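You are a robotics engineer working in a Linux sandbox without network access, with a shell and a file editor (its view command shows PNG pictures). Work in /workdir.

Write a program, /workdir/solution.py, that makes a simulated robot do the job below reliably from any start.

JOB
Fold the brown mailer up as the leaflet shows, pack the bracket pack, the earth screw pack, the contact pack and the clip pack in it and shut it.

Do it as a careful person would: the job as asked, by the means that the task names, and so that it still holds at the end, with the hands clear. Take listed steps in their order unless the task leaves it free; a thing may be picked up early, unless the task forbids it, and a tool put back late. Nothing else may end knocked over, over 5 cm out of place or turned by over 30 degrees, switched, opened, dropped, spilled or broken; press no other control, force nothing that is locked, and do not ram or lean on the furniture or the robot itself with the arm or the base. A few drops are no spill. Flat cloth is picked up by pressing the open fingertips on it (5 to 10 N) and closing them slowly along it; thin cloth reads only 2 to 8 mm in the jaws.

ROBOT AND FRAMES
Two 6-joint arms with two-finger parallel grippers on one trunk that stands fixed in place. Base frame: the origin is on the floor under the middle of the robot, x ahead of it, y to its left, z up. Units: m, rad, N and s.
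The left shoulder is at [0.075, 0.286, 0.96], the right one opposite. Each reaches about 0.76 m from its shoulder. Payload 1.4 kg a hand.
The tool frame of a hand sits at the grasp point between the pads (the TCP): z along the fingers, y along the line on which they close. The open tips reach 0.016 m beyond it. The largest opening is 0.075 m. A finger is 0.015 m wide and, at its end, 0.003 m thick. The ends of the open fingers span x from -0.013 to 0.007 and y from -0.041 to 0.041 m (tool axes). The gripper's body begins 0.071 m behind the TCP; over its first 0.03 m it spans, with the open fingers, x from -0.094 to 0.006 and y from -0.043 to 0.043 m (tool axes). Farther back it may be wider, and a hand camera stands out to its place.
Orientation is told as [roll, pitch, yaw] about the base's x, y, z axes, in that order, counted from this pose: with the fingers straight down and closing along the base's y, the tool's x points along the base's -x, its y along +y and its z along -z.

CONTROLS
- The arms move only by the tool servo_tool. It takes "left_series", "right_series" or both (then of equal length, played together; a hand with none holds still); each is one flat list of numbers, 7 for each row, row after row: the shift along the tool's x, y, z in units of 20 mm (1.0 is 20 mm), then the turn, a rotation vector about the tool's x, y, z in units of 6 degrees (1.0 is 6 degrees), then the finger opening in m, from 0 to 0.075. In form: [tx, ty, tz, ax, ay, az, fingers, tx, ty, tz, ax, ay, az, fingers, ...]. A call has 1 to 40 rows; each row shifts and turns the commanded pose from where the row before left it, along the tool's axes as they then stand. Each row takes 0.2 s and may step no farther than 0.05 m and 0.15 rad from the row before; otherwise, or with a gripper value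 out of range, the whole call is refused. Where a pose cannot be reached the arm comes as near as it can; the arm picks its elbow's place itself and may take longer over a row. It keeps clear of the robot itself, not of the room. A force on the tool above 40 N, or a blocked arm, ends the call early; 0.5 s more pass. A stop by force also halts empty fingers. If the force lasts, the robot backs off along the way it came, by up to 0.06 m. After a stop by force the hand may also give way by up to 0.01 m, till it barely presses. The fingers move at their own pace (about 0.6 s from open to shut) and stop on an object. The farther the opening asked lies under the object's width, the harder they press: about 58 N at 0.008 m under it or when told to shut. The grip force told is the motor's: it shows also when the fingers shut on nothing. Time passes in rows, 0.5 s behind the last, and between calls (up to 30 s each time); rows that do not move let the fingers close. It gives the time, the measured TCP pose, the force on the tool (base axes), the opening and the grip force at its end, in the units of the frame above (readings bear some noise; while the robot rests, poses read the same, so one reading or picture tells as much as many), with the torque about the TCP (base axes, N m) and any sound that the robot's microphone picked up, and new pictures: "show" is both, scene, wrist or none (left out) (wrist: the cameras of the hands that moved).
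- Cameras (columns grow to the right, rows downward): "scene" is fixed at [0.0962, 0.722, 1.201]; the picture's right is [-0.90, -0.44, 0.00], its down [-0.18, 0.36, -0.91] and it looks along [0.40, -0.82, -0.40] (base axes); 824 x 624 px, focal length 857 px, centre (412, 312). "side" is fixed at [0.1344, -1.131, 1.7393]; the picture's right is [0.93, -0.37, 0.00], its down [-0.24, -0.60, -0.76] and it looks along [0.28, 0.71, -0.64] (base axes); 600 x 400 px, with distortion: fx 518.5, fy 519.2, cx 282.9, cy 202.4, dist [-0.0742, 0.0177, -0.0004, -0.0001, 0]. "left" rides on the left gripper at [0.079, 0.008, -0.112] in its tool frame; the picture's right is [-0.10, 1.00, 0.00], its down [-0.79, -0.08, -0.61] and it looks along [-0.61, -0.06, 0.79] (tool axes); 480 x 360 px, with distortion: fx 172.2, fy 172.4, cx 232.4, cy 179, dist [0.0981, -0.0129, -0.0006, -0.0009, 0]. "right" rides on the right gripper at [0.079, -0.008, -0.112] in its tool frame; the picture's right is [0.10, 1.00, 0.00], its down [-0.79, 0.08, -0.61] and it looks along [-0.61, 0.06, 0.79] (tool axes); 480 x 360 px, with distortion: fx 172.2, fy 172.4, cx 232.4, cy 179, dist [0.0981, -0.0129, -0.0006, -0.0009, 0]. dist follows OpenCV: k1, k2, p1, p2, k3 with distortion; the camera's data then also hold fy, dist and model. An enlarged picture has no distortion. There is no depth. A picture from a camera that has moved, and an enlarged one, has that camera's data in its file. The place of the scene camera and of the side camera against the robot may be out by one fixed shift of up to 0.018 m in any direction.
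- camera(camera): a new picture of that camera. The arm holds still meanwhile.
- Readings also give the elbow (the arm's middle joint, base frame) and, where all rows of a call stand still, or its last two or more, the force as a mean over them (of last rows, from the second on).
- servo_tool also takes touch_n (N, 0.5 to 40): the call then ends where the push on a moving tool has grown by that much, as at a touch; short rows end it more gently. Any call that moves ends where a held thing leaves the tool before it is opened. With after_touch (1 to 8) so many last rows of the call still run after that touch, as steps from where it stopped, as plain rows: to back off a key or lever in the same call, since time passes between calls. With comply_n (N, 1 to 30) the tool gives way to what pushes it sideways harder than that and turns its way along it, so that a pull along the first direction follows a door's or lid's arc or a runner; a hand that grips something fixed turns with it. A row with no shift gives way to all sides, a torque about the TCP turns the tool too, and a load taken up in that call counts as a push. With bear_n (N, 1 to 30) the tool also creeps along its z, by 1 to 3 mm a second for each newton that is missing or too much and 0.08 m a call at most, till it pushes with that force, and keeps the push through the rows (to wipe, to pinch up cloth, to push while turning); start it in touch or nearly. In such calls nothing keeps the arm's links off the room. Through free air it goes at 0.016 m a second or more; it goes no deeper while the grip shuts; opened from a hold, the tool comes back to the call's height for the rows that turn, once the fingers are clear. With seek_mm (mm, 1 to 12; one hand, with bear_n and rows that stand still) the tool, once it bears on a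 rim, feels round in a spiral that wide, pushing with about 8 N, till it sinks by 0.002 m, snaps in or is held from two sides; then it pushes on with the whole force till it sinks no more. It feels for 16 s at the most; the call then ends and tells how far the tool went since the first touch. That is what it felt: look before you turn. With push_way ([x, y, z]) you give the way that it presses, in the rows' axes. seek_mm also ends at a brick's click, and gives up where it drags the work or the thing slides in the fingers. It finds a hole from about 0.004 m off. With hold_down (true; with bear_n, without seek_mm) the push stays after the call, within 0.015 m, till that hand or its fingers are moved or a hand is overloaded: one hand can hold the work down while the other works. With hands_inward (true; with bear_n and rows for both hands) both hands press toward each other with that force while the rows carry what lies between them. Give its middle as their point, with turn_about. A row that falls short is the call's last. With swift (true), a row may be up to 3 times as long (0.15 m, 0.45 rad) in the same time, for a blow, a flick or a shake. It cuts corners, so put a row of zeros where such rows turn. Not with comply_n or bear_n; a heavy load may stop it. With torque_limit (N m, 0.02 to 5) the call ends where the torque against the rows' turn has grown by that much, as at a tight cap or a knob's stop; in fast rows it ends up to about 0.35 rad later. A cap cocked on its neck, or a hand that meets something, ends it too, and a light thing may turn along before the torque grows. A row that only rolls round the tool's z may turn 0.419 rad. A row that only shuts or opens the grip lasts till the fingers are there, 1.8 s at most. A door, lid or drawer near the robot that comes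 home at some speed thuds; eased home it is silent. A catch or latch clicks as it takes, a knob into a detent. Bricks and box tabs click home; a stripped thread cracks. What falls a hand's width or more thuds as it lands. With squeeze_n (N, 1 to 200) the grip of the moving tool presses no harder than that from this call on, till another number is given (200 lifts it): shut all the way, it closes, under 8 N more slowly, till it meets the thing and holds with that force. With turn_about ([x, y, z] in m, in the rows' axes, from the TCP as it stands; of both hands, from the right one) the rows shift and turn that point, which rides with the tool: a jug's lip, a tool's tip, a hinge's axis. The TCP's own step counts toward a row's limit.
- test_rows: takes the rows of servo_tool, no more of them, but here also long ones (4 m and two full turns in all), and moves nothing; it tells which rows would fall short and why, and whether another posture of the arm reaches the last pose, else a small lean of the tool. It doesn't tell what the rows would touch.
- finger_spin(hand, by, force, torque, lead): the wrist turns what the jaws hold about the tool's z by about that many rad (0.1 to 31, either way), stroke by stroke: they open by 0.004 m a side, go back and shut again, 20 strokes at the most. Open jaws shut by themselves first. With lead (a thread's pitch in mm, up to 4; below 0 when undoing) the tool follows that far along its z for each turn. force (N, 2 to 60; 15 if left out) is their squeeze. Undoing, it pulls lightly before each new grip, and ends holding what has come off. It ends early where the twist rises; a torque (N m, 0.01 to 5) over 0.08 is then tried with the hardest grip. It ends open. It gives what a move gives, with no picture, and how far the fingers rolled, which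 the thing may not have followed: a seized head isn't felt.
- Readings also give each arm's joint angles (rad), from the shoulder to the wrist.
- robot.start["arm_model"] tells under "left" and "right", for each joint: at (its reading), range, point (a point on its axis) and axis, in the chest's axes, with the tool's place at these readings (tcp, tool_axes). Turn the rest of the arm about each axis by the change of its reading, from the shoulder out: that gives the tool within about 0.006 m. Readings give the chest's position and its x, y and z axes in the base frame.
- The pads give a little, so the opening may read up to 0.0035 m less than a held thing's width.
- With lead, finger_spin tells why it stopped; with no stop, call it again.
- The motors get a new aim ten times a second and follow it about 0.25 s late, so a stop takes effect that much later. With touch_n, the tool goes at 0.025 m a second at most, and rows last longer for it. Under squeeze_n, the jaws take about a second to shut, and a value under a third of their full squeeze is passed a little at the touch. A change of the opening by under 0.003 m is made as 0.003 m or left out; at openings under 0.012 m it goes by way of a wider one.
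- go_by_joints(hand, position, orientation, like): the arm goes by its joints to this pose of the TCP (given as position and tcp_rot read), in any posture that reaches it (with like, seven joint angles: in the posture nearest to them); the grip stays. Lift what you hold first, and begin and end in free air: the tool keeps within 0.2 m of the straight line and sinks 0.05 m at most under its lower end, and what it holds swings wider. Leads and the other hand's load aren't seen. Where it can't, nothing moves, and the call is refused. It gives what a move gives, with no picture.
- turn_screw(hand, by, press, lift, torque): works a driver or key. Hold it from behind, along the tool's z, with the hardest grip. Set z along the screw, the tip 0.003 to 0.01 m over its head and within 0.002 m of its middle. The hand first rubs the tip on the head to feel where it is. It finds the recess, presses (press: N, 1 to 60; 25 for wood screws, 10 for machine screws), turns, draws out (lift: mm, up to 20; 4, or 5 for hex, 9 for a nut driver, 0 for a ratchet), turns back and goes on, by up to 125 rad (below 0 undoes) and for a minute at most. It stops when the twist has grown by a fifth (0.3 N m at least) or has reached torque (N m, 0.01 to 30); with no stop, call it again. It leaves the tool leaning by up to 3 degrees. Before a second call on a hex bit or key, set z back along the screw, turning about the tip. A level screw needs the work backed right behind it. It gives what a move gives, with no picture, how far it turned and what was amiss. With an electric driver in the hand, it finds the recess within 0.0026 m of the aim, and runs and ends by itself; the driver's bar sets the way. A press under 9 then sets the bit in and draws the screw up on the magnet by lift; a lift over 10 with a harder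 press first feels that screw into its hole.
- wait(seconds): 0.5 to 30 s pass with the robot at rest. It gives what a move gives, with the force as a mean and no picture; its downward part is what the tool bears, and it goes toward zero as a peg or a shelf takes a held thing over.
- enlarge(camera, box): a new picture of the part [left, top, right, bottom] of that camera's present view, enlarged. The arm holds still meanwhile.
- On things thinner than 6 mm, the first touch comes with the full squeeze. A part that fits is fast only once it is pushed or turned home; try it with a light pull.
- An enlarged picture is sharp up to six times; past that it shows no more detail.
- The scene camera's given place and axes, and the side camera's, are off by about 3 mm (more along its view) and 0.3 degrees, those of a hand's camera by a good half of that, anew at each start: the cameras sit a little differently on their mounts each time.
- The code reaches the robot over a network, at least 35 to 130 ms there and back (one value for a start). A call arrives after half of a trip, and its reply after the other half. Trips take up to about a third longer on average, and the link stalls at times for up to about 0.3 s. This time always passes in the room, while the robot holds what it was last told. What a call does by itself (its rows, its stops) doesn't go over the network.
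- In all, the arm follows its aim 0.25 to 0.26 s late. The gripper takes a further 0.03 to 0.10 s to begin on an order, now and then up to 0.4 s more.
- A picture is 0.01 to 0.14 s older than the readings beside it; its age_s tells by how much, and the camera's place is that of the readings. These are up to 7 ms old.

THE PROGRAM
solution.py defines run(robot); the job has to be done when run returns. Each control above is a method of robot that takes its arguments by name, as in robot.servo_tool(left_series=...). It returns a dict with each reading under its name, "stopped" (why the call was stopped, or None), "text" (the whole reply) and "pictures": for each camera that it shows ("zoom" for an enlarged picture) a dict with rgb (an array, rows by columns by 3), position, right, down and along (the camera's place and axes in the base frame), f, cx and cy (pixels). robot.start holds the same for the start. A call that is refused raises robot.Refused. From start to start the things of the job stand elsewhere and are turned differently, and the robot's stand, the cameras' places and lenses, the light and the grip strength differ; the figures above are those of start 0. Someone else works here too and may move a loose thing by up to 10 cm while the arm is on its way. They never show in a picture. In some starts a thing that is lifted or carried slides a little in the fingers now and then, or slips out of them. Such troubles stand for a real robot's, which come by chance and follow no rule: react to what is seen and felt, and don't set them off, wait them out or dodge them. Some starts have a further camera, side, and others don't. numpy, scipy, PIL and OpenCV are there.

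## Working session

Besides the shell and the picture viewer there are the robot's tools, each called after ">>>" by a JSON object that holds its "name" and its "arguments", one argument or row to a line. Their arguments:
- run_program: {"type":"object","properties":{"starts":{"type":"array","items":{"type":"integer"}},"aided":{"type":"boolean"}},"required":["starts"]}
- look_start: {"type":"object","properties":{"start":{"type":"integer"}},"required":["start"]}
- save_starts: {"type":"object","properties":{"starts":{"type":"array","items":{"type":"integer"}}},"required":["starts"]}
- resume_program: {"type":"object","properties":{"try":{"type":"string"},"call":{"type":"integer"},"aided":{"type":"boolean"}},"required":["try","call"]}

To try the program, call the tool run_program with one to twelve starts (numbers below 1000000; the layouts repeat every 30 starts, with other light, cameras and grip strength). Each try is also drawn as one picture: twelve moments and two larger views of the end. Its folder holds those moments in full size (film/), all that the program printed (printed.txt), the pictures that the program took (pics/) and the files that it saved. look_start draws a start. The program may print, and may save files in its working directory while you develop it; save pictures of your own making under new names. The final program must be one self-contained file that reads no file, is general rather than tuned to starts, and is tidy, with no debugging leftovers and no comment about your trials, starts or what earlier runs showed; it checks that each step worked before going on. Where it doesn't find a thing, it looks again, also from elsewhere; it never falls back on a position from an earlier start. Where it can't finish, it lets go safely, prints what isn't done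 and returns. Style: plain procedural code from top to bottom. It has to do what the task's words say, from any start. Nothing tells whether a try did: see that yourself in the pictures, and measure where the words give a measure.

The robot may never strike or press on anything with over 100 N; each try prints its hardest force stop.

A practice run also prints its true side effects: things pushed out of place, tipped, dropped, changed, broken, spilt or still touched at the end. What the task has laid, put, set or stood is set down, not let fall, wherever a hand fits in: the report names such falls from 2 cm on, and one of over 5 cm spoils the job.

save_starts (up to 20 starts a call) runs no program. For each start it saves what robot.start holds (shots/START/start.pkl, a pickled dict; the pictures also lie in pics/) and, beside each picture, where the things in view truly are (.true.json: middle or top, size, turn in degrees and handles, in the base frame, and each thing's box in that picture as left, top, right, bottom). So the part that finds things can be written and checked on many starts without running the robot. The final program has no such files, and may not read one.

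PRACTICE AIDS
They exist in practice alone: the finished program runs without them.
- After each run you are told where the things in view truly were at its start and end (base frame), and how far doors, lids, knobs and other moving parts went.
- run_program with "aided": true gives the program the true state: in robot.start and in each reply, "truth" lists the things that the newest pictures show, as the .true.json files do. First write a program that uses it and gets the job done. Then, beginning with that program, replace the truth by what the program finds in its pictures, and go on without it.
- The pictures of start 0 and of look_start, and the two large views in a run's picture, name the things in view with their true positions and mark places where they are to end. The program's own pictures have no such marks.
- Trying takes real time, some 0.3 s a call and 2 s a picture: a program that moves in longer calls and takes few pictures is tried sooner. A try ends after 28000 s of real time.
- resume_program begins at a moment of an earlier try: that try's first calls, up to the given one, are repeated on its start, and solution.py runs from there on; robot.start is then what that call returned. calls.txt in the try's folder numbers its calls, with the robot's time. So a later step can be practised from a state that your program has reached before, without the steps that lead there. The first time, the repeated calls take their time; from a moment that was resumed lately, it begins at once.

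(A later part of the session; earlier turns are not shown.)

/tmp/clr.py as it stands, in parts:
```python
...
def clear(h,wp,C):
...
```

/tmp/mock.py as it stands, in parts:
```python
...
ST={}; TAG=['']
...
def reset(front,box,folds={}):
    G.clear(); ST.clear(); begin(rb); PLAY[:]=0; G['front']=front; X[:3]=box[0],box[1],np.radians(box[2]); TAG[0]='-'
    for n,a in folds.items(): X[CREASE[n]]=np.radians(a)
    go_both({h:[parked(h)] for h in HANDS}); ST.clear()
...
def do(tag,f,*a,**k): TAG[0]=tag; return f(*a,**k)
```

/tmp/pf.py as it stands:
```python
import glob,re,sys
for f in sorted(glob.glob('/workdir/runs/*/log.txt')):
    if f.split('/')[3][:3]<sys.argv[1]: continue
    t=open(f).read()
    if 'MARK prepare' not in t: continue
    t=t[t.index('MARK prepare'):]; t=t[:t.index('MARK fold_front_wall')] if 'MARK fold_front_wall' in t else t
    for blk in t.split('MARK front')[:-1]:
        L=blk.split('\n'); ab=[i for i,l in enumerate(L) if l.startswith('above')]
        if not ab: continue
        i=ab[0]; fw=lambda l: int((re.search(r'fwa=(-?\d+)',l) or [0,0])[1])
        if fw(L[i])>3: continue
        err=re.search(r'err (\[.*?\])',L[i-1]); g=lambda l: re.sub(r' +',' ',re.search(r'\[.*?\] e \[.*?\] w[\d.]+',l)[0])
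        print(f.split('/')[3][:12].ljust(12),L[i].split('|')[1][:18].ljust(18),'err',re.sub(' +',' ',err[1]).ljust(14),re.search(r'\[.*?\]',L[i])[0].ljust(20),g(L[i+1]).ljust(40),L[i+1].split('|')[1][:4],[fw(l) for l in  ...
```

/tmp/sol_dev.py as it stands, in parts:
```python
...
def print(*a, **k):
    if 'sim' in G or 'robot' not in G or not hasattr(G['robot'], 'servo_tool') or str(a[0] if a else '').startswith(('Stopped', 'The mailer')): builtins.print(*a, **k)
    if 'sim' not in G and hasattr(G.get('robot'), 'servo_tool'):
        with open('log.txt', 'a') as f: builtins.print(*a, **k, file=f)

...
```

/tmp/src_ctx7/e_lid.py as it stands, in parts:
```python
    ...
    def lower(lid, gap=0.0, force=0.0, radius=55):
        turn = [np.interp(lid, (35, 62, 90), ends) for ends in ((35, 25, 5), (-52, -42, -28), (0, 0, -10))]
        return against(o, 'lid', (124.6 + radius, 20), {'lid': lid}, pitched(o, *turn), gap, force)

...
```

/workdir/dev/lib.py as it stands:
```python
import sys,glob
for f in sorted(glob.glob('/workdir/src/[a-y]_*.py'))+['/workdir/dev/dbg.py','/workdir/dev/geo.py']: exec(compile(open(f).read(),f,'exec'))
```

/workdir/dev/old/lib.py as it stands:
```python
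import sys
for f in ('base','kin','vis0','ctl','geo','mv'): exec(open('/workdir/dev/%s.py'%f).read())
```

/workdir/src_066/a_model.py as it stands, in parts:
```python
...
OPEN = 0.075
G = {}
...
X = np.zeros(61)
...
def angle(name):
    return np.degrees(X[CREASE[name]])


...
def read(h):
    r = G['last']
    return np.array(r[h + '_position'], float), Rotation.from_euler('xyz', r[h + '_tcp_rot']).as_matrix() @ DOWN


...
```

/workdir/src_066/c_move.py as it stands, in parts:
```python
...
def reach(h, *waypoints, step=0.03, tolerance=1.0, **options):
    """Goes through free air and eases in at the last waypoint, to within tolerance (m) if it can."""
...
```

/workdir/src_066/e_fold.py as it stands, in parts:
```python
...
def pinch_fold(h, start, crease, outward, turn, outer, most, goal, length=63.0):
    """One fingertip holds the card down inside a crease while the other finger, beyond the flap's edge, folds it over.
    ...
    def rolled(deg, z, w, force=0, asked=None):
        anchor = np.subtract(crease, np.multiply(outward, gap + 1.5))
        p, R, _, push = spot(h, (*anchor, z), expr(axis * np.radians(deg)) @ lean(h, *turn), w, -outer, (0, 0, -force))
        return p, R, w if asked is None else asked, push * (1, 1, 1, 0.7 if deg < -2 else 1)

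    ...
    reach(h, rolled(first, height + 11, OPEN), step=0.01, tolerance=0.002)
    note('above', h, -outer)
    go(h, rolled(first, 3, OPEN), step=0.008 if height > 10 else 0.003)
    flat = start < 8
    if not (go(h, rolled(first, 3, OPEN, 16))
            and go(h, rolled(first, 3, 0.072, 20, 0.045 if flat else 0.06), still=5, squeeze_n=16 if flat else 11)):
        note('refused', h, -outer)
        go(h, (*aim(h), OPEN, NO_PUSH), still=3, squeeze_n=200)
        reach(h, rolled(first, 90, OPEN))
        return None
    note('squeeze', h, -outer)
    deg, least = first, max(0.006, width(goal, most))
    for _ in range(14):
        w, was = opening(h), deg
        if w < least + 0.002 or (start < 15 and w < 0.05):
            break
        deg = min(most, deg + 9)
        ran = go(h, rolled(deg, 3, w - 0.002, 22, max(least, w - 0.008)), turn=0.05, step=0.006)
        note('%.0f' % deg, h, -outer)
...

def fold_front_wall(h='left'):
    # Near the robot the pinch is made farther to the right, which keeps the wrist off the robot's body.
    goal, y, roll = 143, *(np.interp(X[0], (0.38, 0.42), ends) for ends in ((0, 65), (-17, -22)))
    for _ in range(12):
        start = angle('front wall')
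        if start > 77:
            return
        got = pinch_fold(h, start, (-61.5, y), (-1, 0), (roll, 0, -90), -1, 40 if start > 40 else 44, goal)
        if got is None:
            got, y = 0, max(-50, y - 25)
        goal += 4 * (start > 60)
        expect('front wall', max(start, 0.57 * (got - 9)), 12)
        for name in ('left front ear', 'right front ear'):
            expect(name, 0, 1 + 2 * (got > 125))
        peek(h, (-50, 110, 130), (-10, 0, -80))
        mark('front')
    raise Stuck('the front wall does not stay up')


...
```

```bash
cd /workdir && cat src/c_move.py
```

```text
# ---------------------------------------------------------------- moving
# A waypoint is (position, rotation, opening, push). The push is a force (N, base axes) at a fingertip,
# followed by that tip's place across the tool; it is made by aiming the soft joints beyond the pose.

NO_PUSH = np.zeros(4)


def between(a, b, n):
    turn = logr(a[1].T @ b[1])
    return [(a[0] + (b[0] - a[0]) * i / n, a[1] @ expr(turn * i / n)) for i in range(1, n + 1)]


def steps_between(a, b, step, turn):
    return int(np.ceil(max(np.linalg.norm(b[0] - a[0]) / step, np.linalg.norm(logr(a[1].T @ b[1])) / turn, 1)))


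def send(commands, resumes=3, **options):
    """Plays each hand's list of commanded (position, rotation, opening). Tells whether it ran to its end.

    Card that slides between the fingers also counts as a thing leaving the tool; such a stop is passed over."""
    rows, poses = {h: [] for h in commands}, {h: [ARM[h]['cmd']] for h in commands}
    for i in range(max(map(len, commands.values()))):
        goal = {h: c[min(i, len(c) - 1)] for h, c in commands.items()}
        n = max(steps_between(poses[h][-1], goal[h], 0.048, 0.145) for h in commands)
        for h in commands:
            for p, R in between(poses[h][-1], goal[h], n):
                p0, R0 = poses[h][-1][:2]
                rows[h].append([*((p - p0) @ R0 / 0.02), *(logr(R0.T @ R) / np.radians(6)), goal[h][2]])
                poses[h].append((p, R, goal[h][2]))
    for i in range(0, len(rows[h]), 40):
        reply = call('servo_tool', **{h + '_series': np.ravel(rows[h][i:i + 40]).tolist() for h in commands}, **options)
        if reply['stopped'] or 'out of reach' in reply['text'] or 'short by' in reply['text']:
            G['stop'] = reply['text']  # dev
            slid = re.search(r'in row (\d+).*left the tool', reply['text'])
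            rest = slid and {h: poses[h][i + int(slid[1]):] if h in commands else [(*ARM[h]['cmd'], ARM[h]['w'])] for h in HANDS}
            for h in HANDS if reply['stopped'] else commands:
                ARM[h].update(cmd=read(h), sure=False)
            if slid and resumes:
                return send(rest, resumes - 1)
            for h in commands:
                ARM[h].update(q=motor(h), way=np.zeros(6), load=np.zeros(6), push=NO_PUSH)
            return False
        for h in commands:
            ARM[h]['cmd'] = poses[h][i:i + 41][-1][:2]
    return True


def command(h):
    """The pose to ask for, so that the arm gets to its aim against its friction and pushes as wanted."""
    a = ARM[h]
    _, R, J, _ = fk(h, a['q'], True)
    force = a['push'][:3]
    torque = J.T @ np.r_[force, np.cross(R @ (-0.002, a['push'][3], 0.016), force)]
    return (*fk(h, a['q'] + a['lag'] * a['way'] + a['bias'] + a['load'] + torque / STIFFNESS), a['w'])


def plan(h, waypoints, step, turn, unload=False):
    a = ARM[h]
    path, last = [], (*aim(h), a['w'], a['push'])
    for b in waypoints:
        n = max(steps_between(last, b, step, turn), int(np.ceil(np.linalg.norm(b[3] - last[3]) / 4)))
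        path += [(p, R, b[2], last[3] + (b[3] - last[3]) * (i + 1) / n) for i, (p, R) in enumerate(between(last, b, n))]
        last = b
    commands, load = [], a['load']
    for i, (p, R, w, push) in enumerate(path):
        q = motor_for(h, p, R, a['q'])[0]
        G['short'] = max(G.get('short', 0), np.linalg.norm(true_pose(h, q)[0] - p))  # dev
        a.update(way=np.clip(a['way'] + (q - a['q']) / 0.003, -1, 1), q=q, w=w, push=push)
        if unload:
            a['load'] = load * (1 - (i + 1) / len(path))
        commands.append(command(h))
    return commands


def go(h, *waypoints, step=0.03, turn=0.13, unload=False, still=0, **options):
    commands = plan(h, waypoints, step, turn, unload)
    return send({h: commands + commands[-1:] * still}, **options)


def go_both(waypoints, step=0.03, turn=0.13, **options):
    return send({h: plan(h, w, step, turn) for h, w in waypoints.items()}, **options)


def settle_command(h):
    """A stop resets the commanded pose; a move by the joints, in free air, makes it known again."""
    p, R = ARM[h]['cmd']
    try:
        call('go_by_joints', hand=h, position=p.tolist(), like=G['last'][h + '_joint angles'],
             orientation=Rotation.from_matrix(R @ DOWN).as_euler('xyz').tolist())
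        ARM[h].update(sure=True, bias=np.zeros(6))
    except G['robot'].Refused:
        pass


def learn(h):
    """Learns from where the tool has come to rest, in free air, how far each joint trails its command."""
    a = ARM[h]
    error = np.clip(a['q'] - motor(h), -0.015, 0.015) * (np.abs(a['way']) > 0.9)
    a['bias'] = np.clip(a['bias'] + 0.3 * error, -0.015, 0.015)
    a['lag'] = np.clip(a['lag'] + 0.3 * error * a['way'], 0.3 * LAG, 1.7 * LAG)


def reach(h, *waypoints, step=0.03, tolerance=1.0, **options):
    """Goes through free air and eases in at the last waypoint, to within tolerance (m) if it can."""
    a = ARM[h]
    if not a['sure'] and go(h, waypoints[0], step=step, **options):
        settle_command(h)
    commands = plan(h, waypoints, step, 0.13)
    before = commands[-2] if len(commands) > 1 else a['cmd']
    ease = between(before, commands[-1], 10)
    if not send({h: commands[:-1] + [(*ease[i], a['w']) for i in (5, 8, 9, 9)]}, **options):
        return False
    learn(h)
    for _ in range(4):
        if np.linalg.norm(where(h)[0] - aim(h)[0]) < tolerance:
            break
        error = a['q'] - motor(h)
        a['way'] = np.where(np.abs(error) > 0.003, np.sign(error), a['way'])
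        send({h: [command(h)] * 2})
        learn(h)
    return True


def take_up(h, limit):
    """Aims the joints farther by what they have fallen behind under a load, adding up to limit newtons in all."""
    a = ARM[h]
    load = a['load'] + 0.7 * (a['q'] - motor(h))
    J = fk(h, a['q'], True)[2][:3]
    force = np.linalg.norm(np.linalg.solve(J / STIFFNESS @ J.T, J @ load))
    a['load'] = load * min(1, limit / (force + 1e-6))
    G['force'] = force  # dev


def follow(h, waypoints, limit=6, step=0.015, tries=1):
    """Goes from waypoint to waypoint against a load, adding up to limit newtons to keep to them."""
    for waypoint in waypoints:
        for _ in range(tries):
            if not go(h, waypoint, step=step):
                return False
            take_up(h, limit)
            note('follow %.1f' % G['force'], h)
            if np.linalg.norm(where(h)[0] - aim(h)[0]) < 0.004:
                break
    return True


def lean(h, roll, pitch, yaw):
    """A tool rotation told in the box frame for the left hand; the right hand's is its mirror image."""
    return box_axes() @ rx(SIDE[h] * roll) @ ry(pitch) @ rz(SIDE[h] * yaw) @ DOWN


def pitched(h, pitch, roll, yaw):
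    """Like lean, but the hand is rolled sideways first and then pitched."""
    return box_axes() @ ry(pitch) @ rx(SIDE[h] * roll) @ rz(SIDE[h] * yaw) @ DOWN


def tip(h, finger, w):
    return np.array([-0.002, SIDE[h] * finger * (w / 2 + 0.0015), 0.015])


def spot(h, xyz, turn, w=0.0, finger=0, push=(0, 0, 0)):
    """The waypoint that puts a fingertip (finger 1 or -1; 0 is midway) at xyz, mirrored for the right hand."""
    mirror = np.array([1, SIDE[h], 1])
    R = turn if np.ndim(turn) == 2 else lean(h, *turn)
    t = tip(h, finger, w)
    corner = 0.004 * abs(R[2, 0]) + 0.0015 * abs(R[2, 1])
    return to_world(mirror * xyz) + (0, 0, corner) - R @ t, R, w, np.r_[box_axes() @ (mirror * push), t[1]]


def tip_place(h, finger=0):
    p, R = where(h)
    return to_box(p + R @ tip(h, finger, G['last'][h + '_gripper_width'])) * (1, SIDE[h], 1)


def press(h, xy, turn, w=0.0, force=22, above=80):
    """Holds the card down on the table."""
    reach(h, spot(h, (*xy, above), turn, w), spot(h, (*xy, 14), turn, w), tolerance=0.003)
    go(h, spot(h, (*xy, 1), turn, w), step=0.004)
    ARM[h]['q'] = motor(h)
    go(h, (*aim(h), w, np.array([0, 0, -force, 0])))


def let_go(h, back=0.06, up=0.0):
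    (p, R), w = aim(h), ARM[h]['w']
    go(h, (p, R, w, NO_PUSH), (p + (0, 0, 0.012), R, w, NO_PUSH), (p - back * R[:, 2] + (0, 0, 0.012 + up), R, w, NO_PUSH))


def fixed(h, xyz, turn=(0, 0, 0)):
    """A waypoint told in the base frame for the left hand, with open fingers."""
    g = SIDE[h]
    return np.multiply(xyz, (1, g, 1)), rx(g * turn[0]) @ ry(turn[1]) @ rz(g * turn[2]) @ DOWN, OPEN, NO_PUSH


def parked(h):
    return fixed(h, (0.3, 0.36, 0.98))


def swing(h, waypoint):
    """Waypoints along the straight line to this one, on which the hand turns the way that its joints allow."""
    p, q = aim(h)[0], ARM[h]['q']
    goal = motor_for(h, *waypoint[:2], ARM[h]['home'])[0]
    return [(p + s * (waypoint[0] - p), true_pose(h, q + s * (goal - q))[1], *waypoint[2:]) for s in (0.25, 0.5, 0.75)] + [waypoint]


def park(h):
    go(h, *swing(h, parked(h)))


def peek(h, xyz=(-50, 170, 130), turn=(-15, -10, -30)):
    """Looks at the mailer, which may have shifted, from this place; failing that, from farther off."""
    disturb(6, 3)
    for place, way in ((xyz, turn), ((-70, 190, 200), (-20, -25, -25)), ((-110, 200, 280), (0, -15, -20))):
        reach(h, *swing(h, spot(h, place, way, OPEN)))
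        if look(h):
            return
    raise Stuck('the mailer is not seen in the shape expected')


# Balls (x, y, z and radius in mm, tool axes) that cover the hand with its camera, and each of its fingers.
HAND_BALLS = [(86, 0, -123, 24), (-44, 0, -120, 32), (-44, 0, -180, 40)] + [(x, y, -80, 24) for x in (-15, -73) for y in (-26, 26)]
FINGER_BALLS = [(-2, 2, 10, 5), (-10, 4, -8, 11), (-28, 10, -42, 22)]


def room(waypoint, points):
    """How far (m) the hand stays from these points, the robot's body, the table, the wall and the leaflet's corner."""
    p, R, w, _ = waypoint
    balls = np.array(HAND_BALLS + [(x, g * (y + 500 * w), z, r) for x, y, z, r in FINGER_BALLS for g in (1, -1)]) / 1000
    centres = p + balls[:, :3] @ R.T
    x, y, z = centres.T
    wall = G['front'] + TABLE_DEPTH
    gaps = [cdist(centres, points).min(1), np.linalg.norm(np.maximum([x - 0.17, np.abs(y) - 0.46, np.abs(z - 0.85) - 0.04], 0), axis=0),
            np.where(balls[:, 3] > 0.02, z - TABLE, 1), wall - x, np.maximum(wall - 0.17 + 0.25 * (z - TABLE) - x, y + 0.12)]
    return (np.min(gaps, 0) - balls[:, 3]).min()


def ease(h, waypoints, points):
    """1 where the hand gets through these waypoints with room and joint travel to spare; 0 or less where it doesn't."""
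    low, high = ARM[h]['range'].T
    q, least = ARM[h]['home'], min(1, min(room(waypoint, points) for waypoint in waypoints) / 0.012)
    for p, R, _, _ in waypoints:
        if least > -1:
            q, short = motor_for(h, p, R, q)
            least = min(least, ((np.minimum(q - low, high - q) - (0, 0, 0.3, 0, 0, 0)).min() - 0.06) / 0.25 - 100 * short)
    return least
```

```bash
cd /workdir && cat > /tmp/m30.py <<'EOF'
exec(open('/tmp/mock.py').read())
def summ():
    out=[]
    for (t,h),s in ST.items():
        if h=='l': out.append('%s: J%d %.2f sh%2.0f slab%3.0f'%(t,s['J'][1],s['J'][0],-1e3*s['short'][0],1e3*s['slab'][0]))
    ST.clear(); return ' | '.join(out)
for x0,yaw in ((.345,14),(.365,14),(.38,14),(.395,14),(.41,14)):
  for y,roll in ((0,-17),(-30,-17),(-38,-17),(-38,-10),(-38,-24),(30,-17),(45,-17)):
    res=[]
    for st in (0,22,45,70):
        reset(.2,(x0,0,yaw),{'front wall':st}); G['minw']=.003
        do(str(st),pinch_fold,'left',st,(-61.5,y),(-1,0),(roll,0,-90),-1,40 if st>40 else 44,143)
        res.append(summ())
    print(x0,y,roll,' || '.join(res))
  print()
EOF
python /tmp/m30.py; /tmp/pf.py 060 2>/dev/null | head -5 || python /tmp/pf.py 060 | head; sed -n 1,40p dev/e39.py
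```

```text
0.345 0 -17 0: J4 0.28 sh 0 slab 20 || 22: J4 0.27 sh 0 slab 29 || 45: J4 0.26 sh 0 slab 45 || 70: J4 0.26 sh 0 slab 65
0.345 -30 -17 0: J4 0.28 sh 0 slab 28 || 22: J4 0.27 sh 0 slab 36 || 45: J4 0.26 sh 0 slab 53 || 70: J4 0.26 sh 0 slab 73
0.345 -38 -17 0: J4 0.28 sh 0 slab 30 || 22: J4 0.27 sh 0 slab 38 || 45: J4 0.26 sh 0 slab 55 || 70: J4 0.26 sh 0 slab 75
0.345 -38 -10 0: J4 0.27 sh 0 slab 32 || 22: J4 0.15 sh 0 slab 41 || 45: J4 0.21 sh 0 slab 57 || 70: J4 0.09 sh 0 slab 77
0.345 -38 -24 0: J4 0.28 sh 0 slab 28 || 22: J4 0.27 sh 0 slab 36 || 45: J4 0.26 sh 0 slab 52 || 70: J4 0.26 sh 0 slab 72
0.345 30 -17 0: J4 0.29 sh 0 slab 13 || 22: J4 0.27 sh 0 slab 22 || 45: J4 0.27 sh 0 slab 38 || 70: J4 0.26 sh 0 slab 58
0.345 45 -17 0: J4 0.29 sh 0 slab 10 || 22: J4 0.27 sh 0 slab 18 || 45: J4 0.27 sh 0 slab 34 || 70: J4 0.26 sh 0 slab 54

0.365 0 -17 0: J4 0.28 sh 0 slab 40 || 22: J4 0.27 sh 0 slab 49 || 45: J4 0.26 sh 0 slab 65 || 70: J4 0.26 sh 0 slab 85
0.365 -30 -17 0: J4 0.28 sh 0 slab 48 || 22: J4 0.27 sh 0 slab 56 || 45: J4 0.26 sh 0 slab 73 || 70: J4 0.26 sh 0 slab 93
0.365 -38 -17 0: J4 0.28 sh 0 slab 50 || 22: J4 0.27 sh 0 slab 58 || 45: J4 0.26 sh 0 slab 75 || 70: J4 0.24 sh 0 slab 95
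0.365 -38 -10 0: J4 0.27 sh 0 slab 52 || 22: J4 0.07 sh 2 slab 61 || 45: J4 0.07 sh 0 slab 77 || 70: J4 0.07 sh 3 slab 97
0.365 -38 -24 0: J4 0.28 sh 0 slab 48 || 22: J4 0.27 sh 0 slab 56 || 45: J4 0.26 sh 0 slab 72 || 70: J4 0.26 sh 0 slab 92
0.365 30 -17 0: J4 0.29 sh 0 slab 33 || 22: J4 0.27 sh 0 slab 42 || 45: J4 0.27 sh 0 slab 58 || 70: J4 0.26 sh 0 slab 78
0.365 45 -17 0: J4 0.29 sh 0 slab 30 || 22: J4 0.27 sh 0 slab 38 || 45: J4 0.27 sh 0 slab 54 || 70: J4 0.26 sh 0 slab 74

0.38 0 -17 0: J4 0.28 sh 0 slab 55 || 22: J4 0.27 sh 0 slab 64 || 45: J4 0.26 sh 0 slab 80 || 70: J4 0.26 sh 0 slab100
0.38 -30 -17 0: J4 0.28 sh 0 slab 63 || 22: J4 0.22 sh 0 slab 71 || 45: J4 0.26 sh 0 slab 88 || 70: J4 0.15 sh 0 slab108
0.38 -38 -17 0: J4 0.28 sh 0 slab 65 || 22: J4 0.19 sh 0 slab 73 || 45: J4 0.25 sh 0 slab 90 || 70: J4 0.09 sh 0 slab110
0.38 -38 -10 0: J4 0.27 sh 0 slab 67 || 22: J4 0.07 sh 3 slab 76 || 45: J4 0.07 sh 2 slab 92 || 70: J3 0.05 sh50 slab 93
0.38 -38 -24 0: J4 0.28 sh 0 slab 63 || 22: J4 0.27 sh 0 slab 71 || 45: J4 0.26 sh 0 slab 87 || 70: J4 0.26 sh 0 slab107
0.38 30 -17 0: J4 0.29 sh 0 slab 48 || 22: J4 0.27 sh 0 slab 57 || 45: J4 0.27 sh 0 slab 73 || 70: J4 0.26 sh 0 slab 93
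0.38 45 -17 0: J4 0.29 sh 0 slab 45 || 22: J4 0.27 sh 0 slab 53 || 45: J4 0.27 sh 0 slab 69 || 70: J4 0.26 sh 0 slab 89

0.395 0 -17 0: J4 0.28 sh 0 slab 70 || 22: J4 0.22 sh 0 slab 79 || 45: J4 0.26 sh 0 slab 95 || 70: J4 0.16 sh 0 slab115
0.395 -30 -17 0: J4 0.28 sh 0 slab 78 || 22: J4 0.08 sh 0 slab 86 || 45: J4 0.15 sh 0 slab103 || 70: J4 0.07 sh 5 slab120
0.395 -38 -17 0: J4 0.28 sh 0 slab 80 || 22: J4 0.07 sh 1 slab 88 || 45: J4 0.09 sh 0 slab105 || 70: J3 0.07 sh 1 slab117
0.395 -38 -10 0: J4 0.27 sh 0 slab 82 || 22: J4 0.07 sh 4 slab 91 || 45: J4 0.07 sh 3 slab107 || 70: J4 0.07 sh 4 slab115
0.395 -38 -24 0: J4 0.28 sh 0 slab 77 || 22: J4 0.27 sh 0 slab 86 || 45: J4 0.26 sh 0 slab102 || 70: J4 0.26 sh 0 slab122
0.395 30 -17 0: J4 0.29 sh 0 slab 63 || 22: J4 0.27 sh 0 slab 72 || 45: J4 0.27 sh 0 slab 88 || 70: J4 0.25 sh 0 slab108
0.395 45 -17 0: J4 0.29 sh 0 slab 60 || 22: J4 0.27 sh 0 slab 68 || 45: J4 0.27 sh 0 slab 84 || 70: J4 0.26 sh 0 slab104

0.41 0 -17 0: J4 0.28 sh 0 slab 85 || 22: J4 0.10 sh 0 slab 94 || 45: J4 0.17 sh 0 slab110 || 70: J4 0.07 sh 1 slab130
0.41 -30 -17 0: J4 0.28 sh 0 slab 92 || 22: J4 0.07 sh 2 slab101 || 45: J4 0.07 sh 1 slab118 || 70: J3 0.05 sh 2 slab119
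0.41 -38 -17 0: J4 0.28 sh 0 slab 94 || 22: J3 0.05 sh14 slab103 || 45: J3 0.05 sh 2 slab113 || 70: J3 0.05 sh 3 slab117
0.41 -38 -10 0: J4 0.27 sh 0 slab 96 || 22: J4 0.07 sh 5 slab106 || 45: J3 0.05 sh 5 slab112 || 70: J3 0.05 sh 7 slab113
0.41 -38 -24 0: J4 0.28 sh 0 slab 91 || 22: J4 0.26 sh 0 slab101 || 45: J4 0.26 sh 0 slab117 || 70: J3 0.13 sh 0 slab126
0.41 30 -17 0: J4 0.29 sh 0 slab 78 || 22: J4 0.20 sh 0 slab 87 || 45: J4 0.26 sh 0 slab103 || 70: J4 0.15 sh 0 slab123
0.41 45 -17 0: J4 0.29 sh 0 slab 75 || 22: J4 0.23 sh 0 slab 83 || 45: J4 0.27 sh 0 slab 99 || 70: J4 0.19 sh 0 slab119


def try_catch(h, share, first, force, squeeze, land, y=0, roll=-17):
    crease, outward, turn, outer, gap = (-61.5, y), (-1, 0), (roll, 0, -90), -1, 7
    axis = np.cross(box_axes() @ (outward[0], SIDE[h] * outward[1], 0), (0, 0, 1))
    def rolled(deg, z, w, force=0, asked=None):
        anchor = np.subtract(crease, np.multiply(outward, gap + 1.5))
        p, R, _, push = spot(h, (*anchor, z), expr(axis * np.radians(deg)) @ lean(h, *turn), w, -outer, (0, 0, -force))
        return p, R, w if asked is None else asked, push * (1, 1, 1, share if deg < -2 else 1)
    def tips(tag):
        print('  ', tag, 'in', tip_place(h, 1).round(1), 'out', tip_place(h, -1).round(1), 'w%.1f' % (1000 * opening(h)), ang(), extra())
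    reach(h, rolled(land, 60, OPEN), rolled(land, 22, OPEN)); look(h)
    reach(h, rolled(land, 13, OPEN), step=0.01, tolerance=0.002)
    print('VAR', share, first, force, squeeze, land, 'y', y, 'roll', roll); tips('above')
    go(h, rolled(land, 3, OPEN), step=0.003); tips('touch')
    go(h, rolled(first, 3, OPEN, force - 4)); tips('press')
    go(h, rolled(first, 3, 0.072, force, 0.045), still=5, squeeze_n=squeeze); tips('squeeze')
    w = opening(h)
    go(h, rolled(3, 3, w - 0.002, 22, w - 0.008), turn=0.05, step=0.006, squeeze_n=16); tips('roll')
    w = opening(h)
    go(h, rolled(0, 3, w, 12), rolled(0, 3, OPEN, 10), squeeze_n=200)
    go(h, rolled(6, 3, OPEN, 10), rolled(6, 3, OPEN), rolled(6, 30, OPEN))
    reach(h, rolled(6, 90, OPEN)); disturb(3, 1)
    peek(h, (-50, 110, 130), (-10, 0, -80))

def experiment():
    for rep in range(2):
        for v in [(0.7, -3, 20, 16, -3, y, roll) for y, roll in ((0, -23), (45, -17), (45, -23), (-40, -17), (0, -9), (0, -30))][::1 - 2 * rep]:
            try_catch('left', *v)
        if not rep: drag_blank(0.378, 0, 14)
def run(robot):
    STEPS[2:] = [('x', experiment)]; run_steps(robot)
```

```bash
cd /workdir && python - <<'EOF'
import re
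p='src/e_fold.py'; s=open(p).read()
old=s[s.index("def fold_front_wall"):s.index("        goal += 4 * (start > 60)")]
new='''def fold_front_wall(h='left'):
    goal = 143
    for _ in range(16):
        start = angle('front wall')
        if start > 77:
            return
        # The pinch keeps off the thumb notch in the middle of the edge; near the robot's body it is made to the right of it.
        y = np.interp(X[0], (0.34, 0.36), (-55, -34)) if X[0] < 0.385 else np.interp(X[0], (0.385, 0.42), (36, 65))
        roll = np.interp(X[0], (0.36, 0.41), (-17, -22))
        got = pinch_fold(h, start, (-61.5, y), (-1, 0), (roll, 0, -90), -1, 40 if start > 40 else 44, goal)
'''
s=s.replace(old,new)
s=s.replace('''        reach(h, rolled(first, 90, OPEN))
        return None
''','''        reach(h, rolled(first, 90, OPEN))
        return 0
''')
open(p,'w').write(s)
EOF
grep -n "pinch_fold" src/*.py; grep -n -A12 "pinch_fold(" src/f_lid.py src/d_pack.py | head -60
cat > /tmp/m31.py <<'EOF'
exec(open('/tmp/mock.py').read())
def summ():
    out=[]
    for (t,h),s in ST.items():
        if h=='l': out.append('%s: J%d %.2f sh%2.0f slab%3.0f'%(t,s['J'][1],s['J'][0],-1e3*s['short'][0],1e3*s['slab'][0]))
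    ST.clear(); return ' | '.join(out)
for x0 in (.335,.35,.365,.375,.384,.386,.4,.41,.43):
  for y0,yaw in ((0,14),(-.02,8),(-.02,20),(.02,20)):
    y = np.interp(x0, (0.34, 0.36), (-55, -34)) if x0 < 0.385 else np.interp(x0, (0.385, 0.42), (36, 65))
    roll = np.interp(x0, (0.36, 0.41), (-17, -22))
    res=[]
    for st in (0,22,45,70):
        reset(.2,(x0,y0,yaw),{'front wall':st}); G['minw']=.003
        do(str(st),pinch_fold,'left',st,(-61.5,y),(-1,0),(roll,0,-90),-1,40 if st>40 else 44,143)
        res.append(summ())
    print(x0,y0,yaw,round(y),round(roll),' || '.join(res))
EOF
python /tmp/m31.py
```

```text
src/e_fold.py:94:def pinch_fold(h, start, crease, outward, turn, outer, most, goal, length=63.0):
src/e_fold.py:160:        got = pinch_fold(h, start, (-61.5, y), (-1, 0), (roll, 0, -90), -1, 40 if start > 40 else 44, goal)
0.335 0 14 -55 -17 0: J4 0.27 sh 0 slab 24 || 22: J4 0.26 sh 0 slab 32 || 45: J4 0.26 sh 0 slab 49 || 70: J4 0.26 sh 0 slab 69
0.335 -0.02 8 -55 -17 0: J4 0.27 sh 0 slab 18 || 22: J4 0.24 sh 0 slab 27 || 45: J4 0.26 sh 0 slab 44 || 70: J4 0.17 sh 0 slab 64
0.335 -0.02 20 -55 -17 0: J4 0.27 sh 0 slab 31 || 22: J4 0.26 sh 0 slab 39 || 45: J4 0.26 sh 0 slab 55 || 70: J4 0.25 sh 0 slab 74
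0.335 0.02 20 -55 -17 0: J4 0.27 sh 0 slab 31 || 22: J4 0.27 sh 0 slab 39 || 45: J4 0.26 sh 0 slab 55 || 70: J4 0.26 sh 0 slab 74
0.35 0 14 -45 -17 0: J4 0.27 sh 0 slab 36 || 22: J4 0.27 sh 0 slab 45 || 45: J4 0.26 sh 0 slab 61 || 70: J4 0.26 sh 0 slab 81
0.35 -0.02 8 -45 -17 0: J4 0.27 sh 0 slab 32 || 22: J4 0.17 sh 0 slab 41 || 45: J4 0.23 sh 0 slab 57 || 70: J4 0.08 sh 0 slab 78
0.35 -0.02 20 -45 -17 0: J4 0.27 sh 0 slab 42 || 22: J4 0.26 sh 0 slab 51 || 45: J4 0.26 sh 0 slab 66 || 70: J4 0.26 sh 0 slab 86
0.35 0.02 20 -45 -17 0: J4 0.28 sh 0 slab 42 || 22: J4 0.27 sh 0 slab 51 || 45: J4 0.26 sh 0 slab 66 || 70: J4 0.26 sh 0 slab 86
0.365 0 14 -34 -18 0: J4 0.28 sh 0 slab 49 || 22: J4 0.27 sh 0 slab 57 || 45: J4 0.26 sh 0 slab 73 || 70: J4 0.26 sh 0 slab 93
0.365 -0.02 8 -34 -18 0: J4 0.27 sh 0 slab 45 || 22: J4 0.12 sh 0 slab 54 || 45: J4 0.18 sh 0 slab 71 || 70: J4 0.07 sh 1 slab 91
0.365 -0.02 20 -34 -18 0: J4 0.27 sh 0 slab 54 || 22: J4 0.27 sh 0 slab 62 || 45: J4 0.26 sh 0 slab 78 || 70: J4 0.26 sh 0 slab 97
0.365 0.02 20 -34 -18 0: J4 0.28 sh 0 slab 54 || 22: J4 0.27 sh 0 slab 62 || 45: J4 0.26 sh 0 slab 78 || 70: J4 0.26 sh 0 slab 97
0.375 0 14 -34 -18 0: J4 0.28 sh 0 slab 58 || 22: J4 0.27 sh 0 slab 67 || 45: J4 0.26 sh 0 slab 83 || 70: J4 0.24 sh 0 slab103
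0.375 -0.02 8 -34 -18 0: J4 0.27 sh 0 slab 55 || 22: J4 0.07 sh 0 slab 64 || 45: J4 0.14 sh 0 slab 80 || 70: J4 0.07 sh 1 slab101
0.375 -0.02 20 -34 -18 0: J4 0.27 sh 0 slab 63 || 22: J4 0.27 sh 0 slab 71 || 45: J4 0.26 sh 0 slab 87 || 70: J4 0.26 sh 0 slab106
0.375 0.02 20 -34 -18 0: J4 0.28 sh 0 slab 63 || 22: J4 0.27 sh 0 slab 71 || 45: J4 0.26 sh 0 slab 87 || 70: J4 0.26 sh 0 slab106
0.384 0 14 -34 -19 0: J4 0.28 sh 0 slab 67 || 22: J4 0.27 sh 0 slab 75 || 45: J4 0.26 sh 0 slab 92 || 70: J4 0.21 sh 0 slab112
0.384 -0.02 8 -34 -19 0: J4 0.27 sh 0 slab 64 || 22: J4 0.07 sh 1 slab 73 || 45: J4 0.08 sh 0 slab 89 || 70: J4 0.07 sh 1 slab110
0.384 -0.02 20 -34 -19 0: J4 0.28 sh 0 slab 72 || 22: J4 0.27 sh 0 slab 80 || 45: J4 0.26 sh 0 slab 96 || 70: J4 0.26 sh 0 slab115
0.384 0.02 20 -34 -19 0: J4 0.28 sh 0 slab 72 || 22: J4 0.27 sh 0 slab 80 || 45: J4 0.26 sh 0 slab 96 || 70: J4 0.26 sh 0 slab115
0.386 0 14 37 -20 0: J4 0.29 sh 0 slab 52 || 22: J4 0.28 sh 0 slab 60 || 45: J4 0.27 sh 0 slab 76 || 70: J4 0.27 sh 0 slab 96
0.386 -0.02 8 37 -20 0: J4 0.29 sh 0 slab 56 || 22: J4 0.25 sh 0 slab 65 || 45: J4 0.27 sh 0 slab 81 || 70: J4 0.21 sh 0 slab102
0.386 -0.02 20 37 -20 0: J4 0.28 sh 0 slab 49 || 22: J4 0.27 sh 0 slab 58 || 45: J4 0.27 sh 0 slab 73 || 70: J4 0.26 sh 0 slab 93
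0.386 0.02 20 37 -20 0: J4 0.29 sh 0 slab 49 || 22: J4 0.28 sh 0 slab 58 || 45: J4 0.27 sh 0 slab 73 || 70: J4 0.27 sh 0 slab 93
0.4 0 14 48 -21 0: J4 0.29 sh 0 slab 63 || 22: J4 0.28 sh 0 slab 71 || 45: J4 0.27 sh 0 slab 87 || 70: J4 0.27 sh 0 slab107
0.4 -0.02 8 48 -21 0: J4 0.29 sh 0 slab 68 || 22: J4 0.22 sh 0 slab 77 || 45: J4 0.27 sh 0 slab 93 || 70: J4 0.18 sh 0 slab114
0.4 -0.02 20 48 -21 0: J4 0.28 sh 0 slab 59 || 22: J4 0.28 sh 0 slab 67 || 45: J4 0.27 sh 0 slab 83 || 70: J4 0.26 sh 0 slab102
0.4 0.02 20 48 -21 0: J4 0.29 sh 0 slab 59 || 22: J4 0.28 sh 0 slab 67 || 45: J4 0.27 sh 0 slab 83 || 70: J4 0.27 sh 0 slab102
0.41 0 14 57 -22 0: J4 0.29 sh 0 slab 70 || 22: J4 0.28 sh 0 slab 79 || 45: J4 0.27 sh 0 slab 95 || 70: J4 0.27 sh 0 slab115
0.41 -0.02 8 57 -22 0: J4 0.29 sh 0 slab 76 || 22: J4 0.20 sh 0 slab 85 || 45: J4 0.27 sh 0 slab102 || 70: J4 0.16 sh 0 slab122
0.41 -0.02 20 57 -22 0: J4 0.29 sh 0 slab 66 || 22: J4 0.28 sh 0 slab 74 || 45: J4 0.27 sh 0 slab 89 || 70: J4 0.27 sh 0 slab109
0.41 0.02 20 57 -22 0: J4 0.30 sh 0 slab 66 || 22: J4 0.28 sh 0 slab 74 || 45: J4 0.28 sh 0 slab 89 || 70: J4 0.27 sh 0 slab109
0.43 0 14 65 -22 0: J4 0.30 sh 0 slab 87 || 22: J4 0.28 sh 0 slab 97 || 45: J4 0.27 sh 0 slab113 || 70: J4 0.25 sh 0 slab133
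0.43 -0.02 8 65 -22 0: J4 0.29 sh 0 slab 94 || 22: J4 0.08 sh 0 slab104 || 45: J4 0.16 sh 0 slab121 || 70: J4 0.07 sh 0 slab141
0.43 -0.02 20 65 -22 0: J4 0.29 sh 0 slab 83 || 22: J4 0.28 sh 0 slab 91 || 45: J4 0.27 sh 0 slab107 || 70: J4 0.27 sh 0 slab126
0.43 0.02 20 65 -22 0: J4 0.30 sh 0 slab 83 || 22: J4 0.28 sh 0 slab 91 || 45: J4 0.28 sh 0 slab107 || 70: J4 0.27 sh 0 slab126
```

```bash
cd /workdir && for f in runs/070_*/log.txt; do echo $f; python - "$f" <<'EOF'
import sys,re
t=open(sys.argv[1]).read()
for blk in t.split('VAR')[1:]:
    L=blk.split('\n')
    sq=[l for l in L if l.strip().startswith('roll')][0]
    ab=[l for l in L if l.strip().startswith('above')][0]
    st=[l[:110] for l in L if 'stop' in l.lower() or 'short' in l.lower()]
    print(L[0][-18:], re.sub(' +',' ',sq)[-120:][:90], st[:2])
EOF
done | cut -c1-260; grep -n -m3 -B2 -A12 "y 45" runs/070_*/log.txt | cut -c1-220 | head -40
```

```text
runs/070_start135/log.txt
16 -3 y 0 roll -23  roll in [-65.3 4.5 2.2] out [-120.6 4.1 7.5] w52.5 | 356 -6 1 a10 t0  []
6 -3 y 45 roll -17  roll in [-68.8 54.2 -3.8] out [-134.7 53.6 3. ] w63.2 fwa=6 | 355 -6 1 a10 t0  ['   press in [-55.5  47.3   6. ] out [-133.    46.8    2.3] w74.6  | 357 -6 1 a10 t0  STOP ']
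6 -3 y 45 roll -23  roll in [-66.1 43.7 4.2] out [-127.2 43.7 3.1] w58.1 | 350 4 1 a9 t0 STOP  ['   above in [-53.7  44.8  13.8] out [-131.6   45.1    9.7] w75.0  | 350 4 1 a9 t0  STOP ', '   press in [-54.7  42.1   7.9] out [-132.5   42.4    3.9] w74.9  | 350
 -3 y -40 roll -17  roll in [-61.8 -37. 2.2] out [-131.6 -37.5 7.5] w67.0 fwa=6 | 348 3 0 a9 t0  ['   above in [-54.6 -40.   13.8] out [-132.5  -39.4    9.6] w75.0  | 350 4 1 a9 t0  STOP stopped in row 5 (left']
 16 -3 y 0 roll -9  roll in [-66.2 2.1 1.5] out [-122.8 0.1 6.5] w53.8 fwa=6 | 345 3 1 a9 t0  []
16 -3 y 0 roll -30  row 4 (left hand): the force on the tool passed its limit at 41 N (the readings are from  ['   press in [-57.5   2.1   7.9] out [-134.6    2.2    4.7] w74.2  | 348 3 1 a8 t0  STOP ', '   squeeze in [-64.9   5.5   0.9] out [-130.3    5.7   -
16 -3 y 0 roll -30  roll in [-65.1 4.2 0.4] out [-119.6 4.3 5.2] w51.7 | 378 -8 1 a13 t0  []
 16 -3 y 0 roll -9  roll in [-65.3 2.7 1.3] out [-124.3 0.8 6.9] w56.3 fwa=7 | 376 -8 1 a12 t0  []
 -3 y -40 roll -17  roll in [-61.7 -36.4 1.3] out [-130.6 -37.5 6.7] w66.1 fwa=6 | 376 -8 0 a12 t0  []
6 -3 y 45 roll -23  row 3 (left hand): the force on the tool passed its limit at 40 N (the readings are from  ['   press in [-57.   44.1   5.1] out [-134.4   43.3    2.4] w74.4  | 377 -8 1 a12 t0  STOP ', '   squeeze in [-68.8  51.6  -4.4] out [-137.6   51.   
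6 -3 y 45 roll -17  roll in [-65. 51.2 2.4] out [-130.7 50.5 8.5] w63.0 fwa=8 | 373 -9 1 a12 t0  []
16 -3 y 0 roll -23  roll in [-65.4 6.8 0.8] out [-131.6 5.5 6.9] w63.5 fwa=7 | 371 -10 1 a12 t0  []
runs/070_start166/log.txt
16 -3 y 0 roll -23  roll in [-61.4 6.7 2.6] out [-128. 5.6 8.1] w63.9 fwa=6 | 371 -13 1 a13 t0  []
6 -3 y 45 roll -17  roll in [-59.5 49.6 3.1] out [-128.7 49. 7.8] w66.3 fwa=6 | 369 -14 1 a13 t0  []
6 -3 y 45 roll -23  roll in [-59.2 50.7 3. ] out [-129. 49.8 8.5] w67.0 fwa=7 | 366 -14 1 a13 t0  []
 -3 y -40 roll -17  roll in [-60.1 -39.1 4.8] out [-127.3 -39.5 9.2] w64.3 fwa=6 | 365 -15 1 a13 t0  []
 16 -3 y 0 roll -9  roll in [-64.7 1.7 4.7] out [-121.1 -0.2 9.8] w53.7 fwa=6 | 361 -16 1 a13 t0  []
16 -3 y 0 roll -30  roll in [-58.9 10.2 2.5] out [-127.9 8.2 7.7] w66.3 fwa=6 | 361 -17 1 a13 t0  []
16 -3 y 0 roll -30  roll in [-58. 9.8 2.7] out [-127.4 8.1 8.3] w66.6 fwa=7 | 374 -3 1 a14 t0  []
 16 -3 y 0 roll -9  roll in [-59.3 4.1 5.3] out [-127.8 3.8 9.4] w65.6 fwa=6 | 371 -4 1 a14 t0  []
 -3 y -40 roll -17  roll in [-57.8 -40.6 5.2] out [-126.7 -41.2 8.8] w66.0 fwa=5 | 370 -4 1 a14 t0  []
6 -3 y 45 roll -23  roll in [-60.1 52.4 3.3] out [-127.5 51. 8.2] w64.6 fwa=6 | 369 -5 1 a14 t0  []
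6 -3 y 45 roll -17  roll in [-62.3 49.5 3.2] out [-128. 48.9 8.5] w62.9 fwa=7 | 367 -6 1 a14 t0  []
16 -3 y 0 roll -23  roll in [-61.4 7.4 2.4] out [-127.1 6. 7.3] w62.9 fwa=6 | 366 -7 1 a14 t0  []
runs/070_start47/log.txt
16 -3 y 0 roll -23  roll in [-64.7 4.5 2.5] out [-120.6 4.2 7.3] w53.1 | 375 -15 1 a10 t0  ['   above in [-54.1  -0.9  15.1] out [-131.6   -0.3   11.3] w74.6  | 379 -14 1 a10 t0  SHORT 3 TIGHT r3:0.34 r4']
6 -3 y 45 roll -17  roll in [-64.5 50.6 1.9] out [-130.9 49.6 7.7] w63.7 fwa=6 | 375 -15 1 a10 t0  []
6 -3 y 45 roll -23  roll in [-60.8 52.8 0.2] out [-132.2 51.5 5.6] w68.6 fwa=6 | 375 -16 1 a10 t0  []
 -3 y -40 roll -17  roll in [-63.4 -33.5 1.7] out [-131. -34.7 6. ] w64.7 fwa=5 | 373 -16 1 a10 t0  []
 16 -3 y 0 roll -9  roll in [-66.8 3. 2. ] out [-124.1 1.3 7. ] w54.5 fwa=7 | 370 -17 1 a9 t0  []
16 -3 y 0 roll -30  roll in [-62.3 8.9 -1.1] out [-132.7 8.1 4.8] w67.7 fwa=6 | 372 -16 0 a9 t0  []
16 -3 y 0 roll -30  roll in [-63.2 11.4 -1.4] out [-133. 9.6 4.4] w67.0 fwa=6 | 381 -11 0 a12 t0  []
 16 -3 y 0 roll -9  roll in [-67.3 1.4 1.9] out [-124.6 0.2 6.8] w54.5 fwa=7 | 378 -12 1 a11 t0  []
 -3 y -40 roll -17  roll in [-60.2 -33.7 1.4] out [-130.8 -34.4 5.1] w67.7 fwa=5 | 377 -12 1 a11 t0  []
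6 -3 y 45 roll -23  roll in [-62.2 51. 1.2] out [-132.6 50.1 6.6] w67.7 fwa=6 | 376 -12 0 a11 t0  []
6 -3 y 45 roll -17  roll in [-62.2 51.6 2.6] out [-130.3 50.5 8. ] w65.3 fwa=6 | 375 -13 1 a11 t0  []
16 -3 y 0 roll -23  roll in [-64.9 5.1 2.3] out [-119.2 4.7 6.9] w51.5 | 373 -13 1 a11 t0  []
runs/070_start49/log.txt
16 -3 y 0 roll -23  roll in [-64.4 5. 2. ] out [-116.5 4.6 6.5] w49.3 | 370 8 1 a10 t0  []
6 -3 y 45 roll -17  roll in [-63.6 50.3 2.3] out [-128.5 49.7 7.6] w62.2 fwa=6 | 369 7 1 a10 t0  []
6 -3 y 45 roll -23  roll in [-61.4 50.5 1.6] out [-129.1 49.7 7.4] w65.0 fwa=7 | 368 7 1 a10 t0  []
 -3 y -40 roll -17  roll in [-63.5 -34.2 3.3] out [-128.6 -34.6 8.1] w62.2 fwa=6 | 366 6 1 a10 t0  []
 16 -3 y 0 roll -9  roll in [-61.9 2.3 3.2] out [-127.4 2. 7.7] w62.7 fwa=6 | 365 6 1 a10 t0  []
16 -3 y 0 roll -30  roll in [-60.5 8.4 1.1] out [-128.3 7.3 6.5] w65.0 fwa=7 | 364 5 1 a10 t0  []
16 -3 y 0 roll -30  roll in [-61.4 9.2 1.5] out [-128.5 7.3 7.4] w64.4 fwa=7 | 361 4 1 a10 t0  []
 16 -3 y 0 roll -9  roll in [-65.5 -2.2 3.4] out [-119.3 -2.8 8.1] w51.0 fwa=7 | 358 3 1 a10 t0  []
 -3 y -40 roll -17  roll in [-62.2 -34.4 3.7] out [-128.1 -35.2 7.9] w63.0 fwa=5 | 359 3 1 a10 t0  []
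6 -3 y 45 roll -23  roll in [-66.8 51.8 2. ] out [-127.2 51.6 7.7] w57.7 fwa=7 | 359 3 1 a10 t0  ['   press in [-57.   48.3   6.5] out [-134.5   47.9    3.8] w74.5  | 361 4 1 a10 t0  STOP ', '   call 172 t=271.9 stopped in row 5 (left hand): the force on the t
6 -3 y 45 roll -17  roll in [-63.6 50.5 2.6] out [-127.7 49.9 8.2] w61.3 fwa=6 | 359 2 1 a9 t0  []
16 -3 y 0 roll -23  roll in [-61.6 6.6 1.9] out [-128.5 6.4 7. ] w64.1 fwa=6 | 357 1 1 a9 t0  []
runs/070_start135/log.txt-48- look#18 l OK 0.94 1 moved [ 0.7 -0.7  0.7] err [0. 6. 1.] 
runs/070_start135/log.txt-49- look#19 l OK 0.89 4 moved [ 0.9  0.8 -0.7] err [-0.  6.  1.] 
runs/070_start135/log.txt:50:VAR 0.7 -3 20 16 -3 y 45 roll -17
runs/070_start135/log.txt-51-   above in [-52.7  45.4  13.7] out [-130.3   44.9    9.8] w74.7  | 357 -6 1 a10 t0 
runs/070_start135/log.txt-52-   touch in [-53.3  47.    8. ] out [-130.8   46.5    4.1] w74.6  | 357 -6 1 a10 t0 
runs/070_start135/log.txt-53-   press in [-55.5  47.3   6. ] out [-133.    46.8    2.3] w74.6  | 357 -6 1 a10 t0  STOP 
runs/070_start135/log.txt-54-   squeeze in [-69.5  54.1  -3.5] out [-136.    53.6   -4. ] w63.5  | 355 -6 1 a10 t0 
runs/070_start135/log.txt-55-   roll in [-68.8  54.2  -3.8] out [-134.7   53.6    3. ] w63.2 fwa=6 | 355 -6 1 a10 t0 
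runs/070_start135/log.txt-56- resync l True [ 20. -23.  43.]
runs/070_start135/log.txt-57- look#20 l OK 0.91 4 moved [  2.7 -13.2   0.8] err [0. 7. 1.] 
runs/070_start135/log.txt-58- look#21 l OK 0.85 5 moved [ 1.2  0.9 -0.8] err [-1.  7.  1.] 
runs/070_start135/log.txt:59:VAR 0.7 -3 20 16 -3 y 45 roll -23
runs/070_start135/log.txt-60-   above in [-53.7  44.8  13.8] out [-131.6   45.1    9.7] w75.0  | 350 4 1 a9 t0  STOP 
runs/070_start135/log.txt-61-   touch in [-53.2  42.3   8.9] out [-131.    42.5    4.7] w74.9  | 350 4 1 a9 t0 
runs/070_start135/log.txt-62-   press in [-54.7  42.1   7.9] out [-132.5   42.4    3.9] w74.9  | 350 4 1 a9 t0  STOP 
runs/070_start135/log.txt-63-   squeeze in [-64.2  42.5   6.6] out [-128.1   42.4    4.1] w61.0  | 350 4 1 a9 t0  STOP 
runs/070_start135/log.txt-64-   roll in [-66.1  43.7   4.2] out [-127.2   43.7    3.1] w58.1  | 350 4 1 a9 t0  STOP 
runs/070_start135/log.txt-65-   call 106 t=185.5 stopped in row 5 (left hand): the force on the tool passed its limit at 51 N (the readings are from after the 
runs/070_start135/log.txt-66- resync l True [3. 4. 3.]
runs/070_start135/log.txt-67- look#22 l OK 0.94 1 moved [-0.3 -0.2  0.9] err [-0.  7.  1.] 
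runs/070_start135/log.txt-68- look#23 l OK 0.94 5 moved [ 1.1  1.5 -1. ] err [-1.  6.  1.] 
runs/070_start135/log.txt-69-VAR 0.7 -3 20 16 -3 y -40 roll -17
runs/070_start135/log.txt-70-   above in [-54.6 -40.   13.8] out [-132.5  -39.4    9.6] w75.0  | 350 4 1 a9 t0  STOP stopped in row 5 (left hand): the force on the tool passed its limit at 51 N (the readings are from aft
runs/070_start135/log.txt-71-   touch in [-53.9 -40.6   8.3] out [-131.7  -40.2    4. ] w74.9  | 350 4 1 a9 t0 
--
runs/070_start135/log.txt-125- look#37 l OK 0.95 0 moved [-0.5 -0.8  0.4] err [1. 8. 1.] 
runs/070_start135/log.txt-126- look#38 l OK 0.85 3 moved [ 1.5  0.4 -0.6] err [-0.  8.  1.] 
runs/070_start135/log.txt:127:VAR 0.7 -3 20 16 -3 y 45 roll -23
runs/070_start135/log.txt-128-   above in [-52.5  46.   13.7] out [-130.4   45.9    9.5] w75.0  | 377 -8 1 a12 t0 
runs/070_start135/log.txt-129-   touch in [-51.3  42.1   9.2] out [-129.1   42.     4.7] w74.9  | 377 -8 1 a12 t0 
runs/070_start135/log.txt-130-   press in [-57.   44.1   5.1] out [-134.4   43.3    2.4] w74.4  | 377 -8 1 a12 t0  STOP 
runs/070_start135/log.txt-131-   squeeze in [-68.8  51.6  -4.4] out [-137.6   51.    -4.4] w65.8  | 375 -9 1 a12 t0  STOP 
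runs/070_start135/log.txt-132-   call 215 t=351.4 stopped in row 3 (left hand): the force on the tool passed its limit at 40 N (the readings are from after the 
runs/070_start135/log.txt-133-   roll in [-61.5  43.1   6. ] out [-129.1   42.5    4.5] w64.6  | 375 -9 1 a12 t0  STOP stopped in row 3 (left hand): the force on the tool passed its limit at 40 N (the readings are from a
runs/070_start135/log.txt-134- resync l True [-1.  2.  5.]
runs/070_start135/log.txt-135- look#39 l OK 0.95 0 moved [ 0.4 -1.1  0.6] err [-0.  8.  1.] 
runs/070_start135/log.txt-136- look#40 l OK 0.92 1 moved [ 0.9  0.4 -0.5] err [-1.  8.  1.] 
runs/070_start135/log.txt-137-VAR 0.7 -3 20 16 -3 y 45 roll -17
runs/070_start135/log.txt-138-   above in [-54.2  45.3  13.6] out [-132.1   45.4    9.7] w75.0  | 376 -8 1 a12 t0 
runs/070_start135/log.txt-139-   touch in [-55.4  47.9   8. ] out [-133.2   48.     3.9] w74.9  | 376 -8 1 a12 t0 
```

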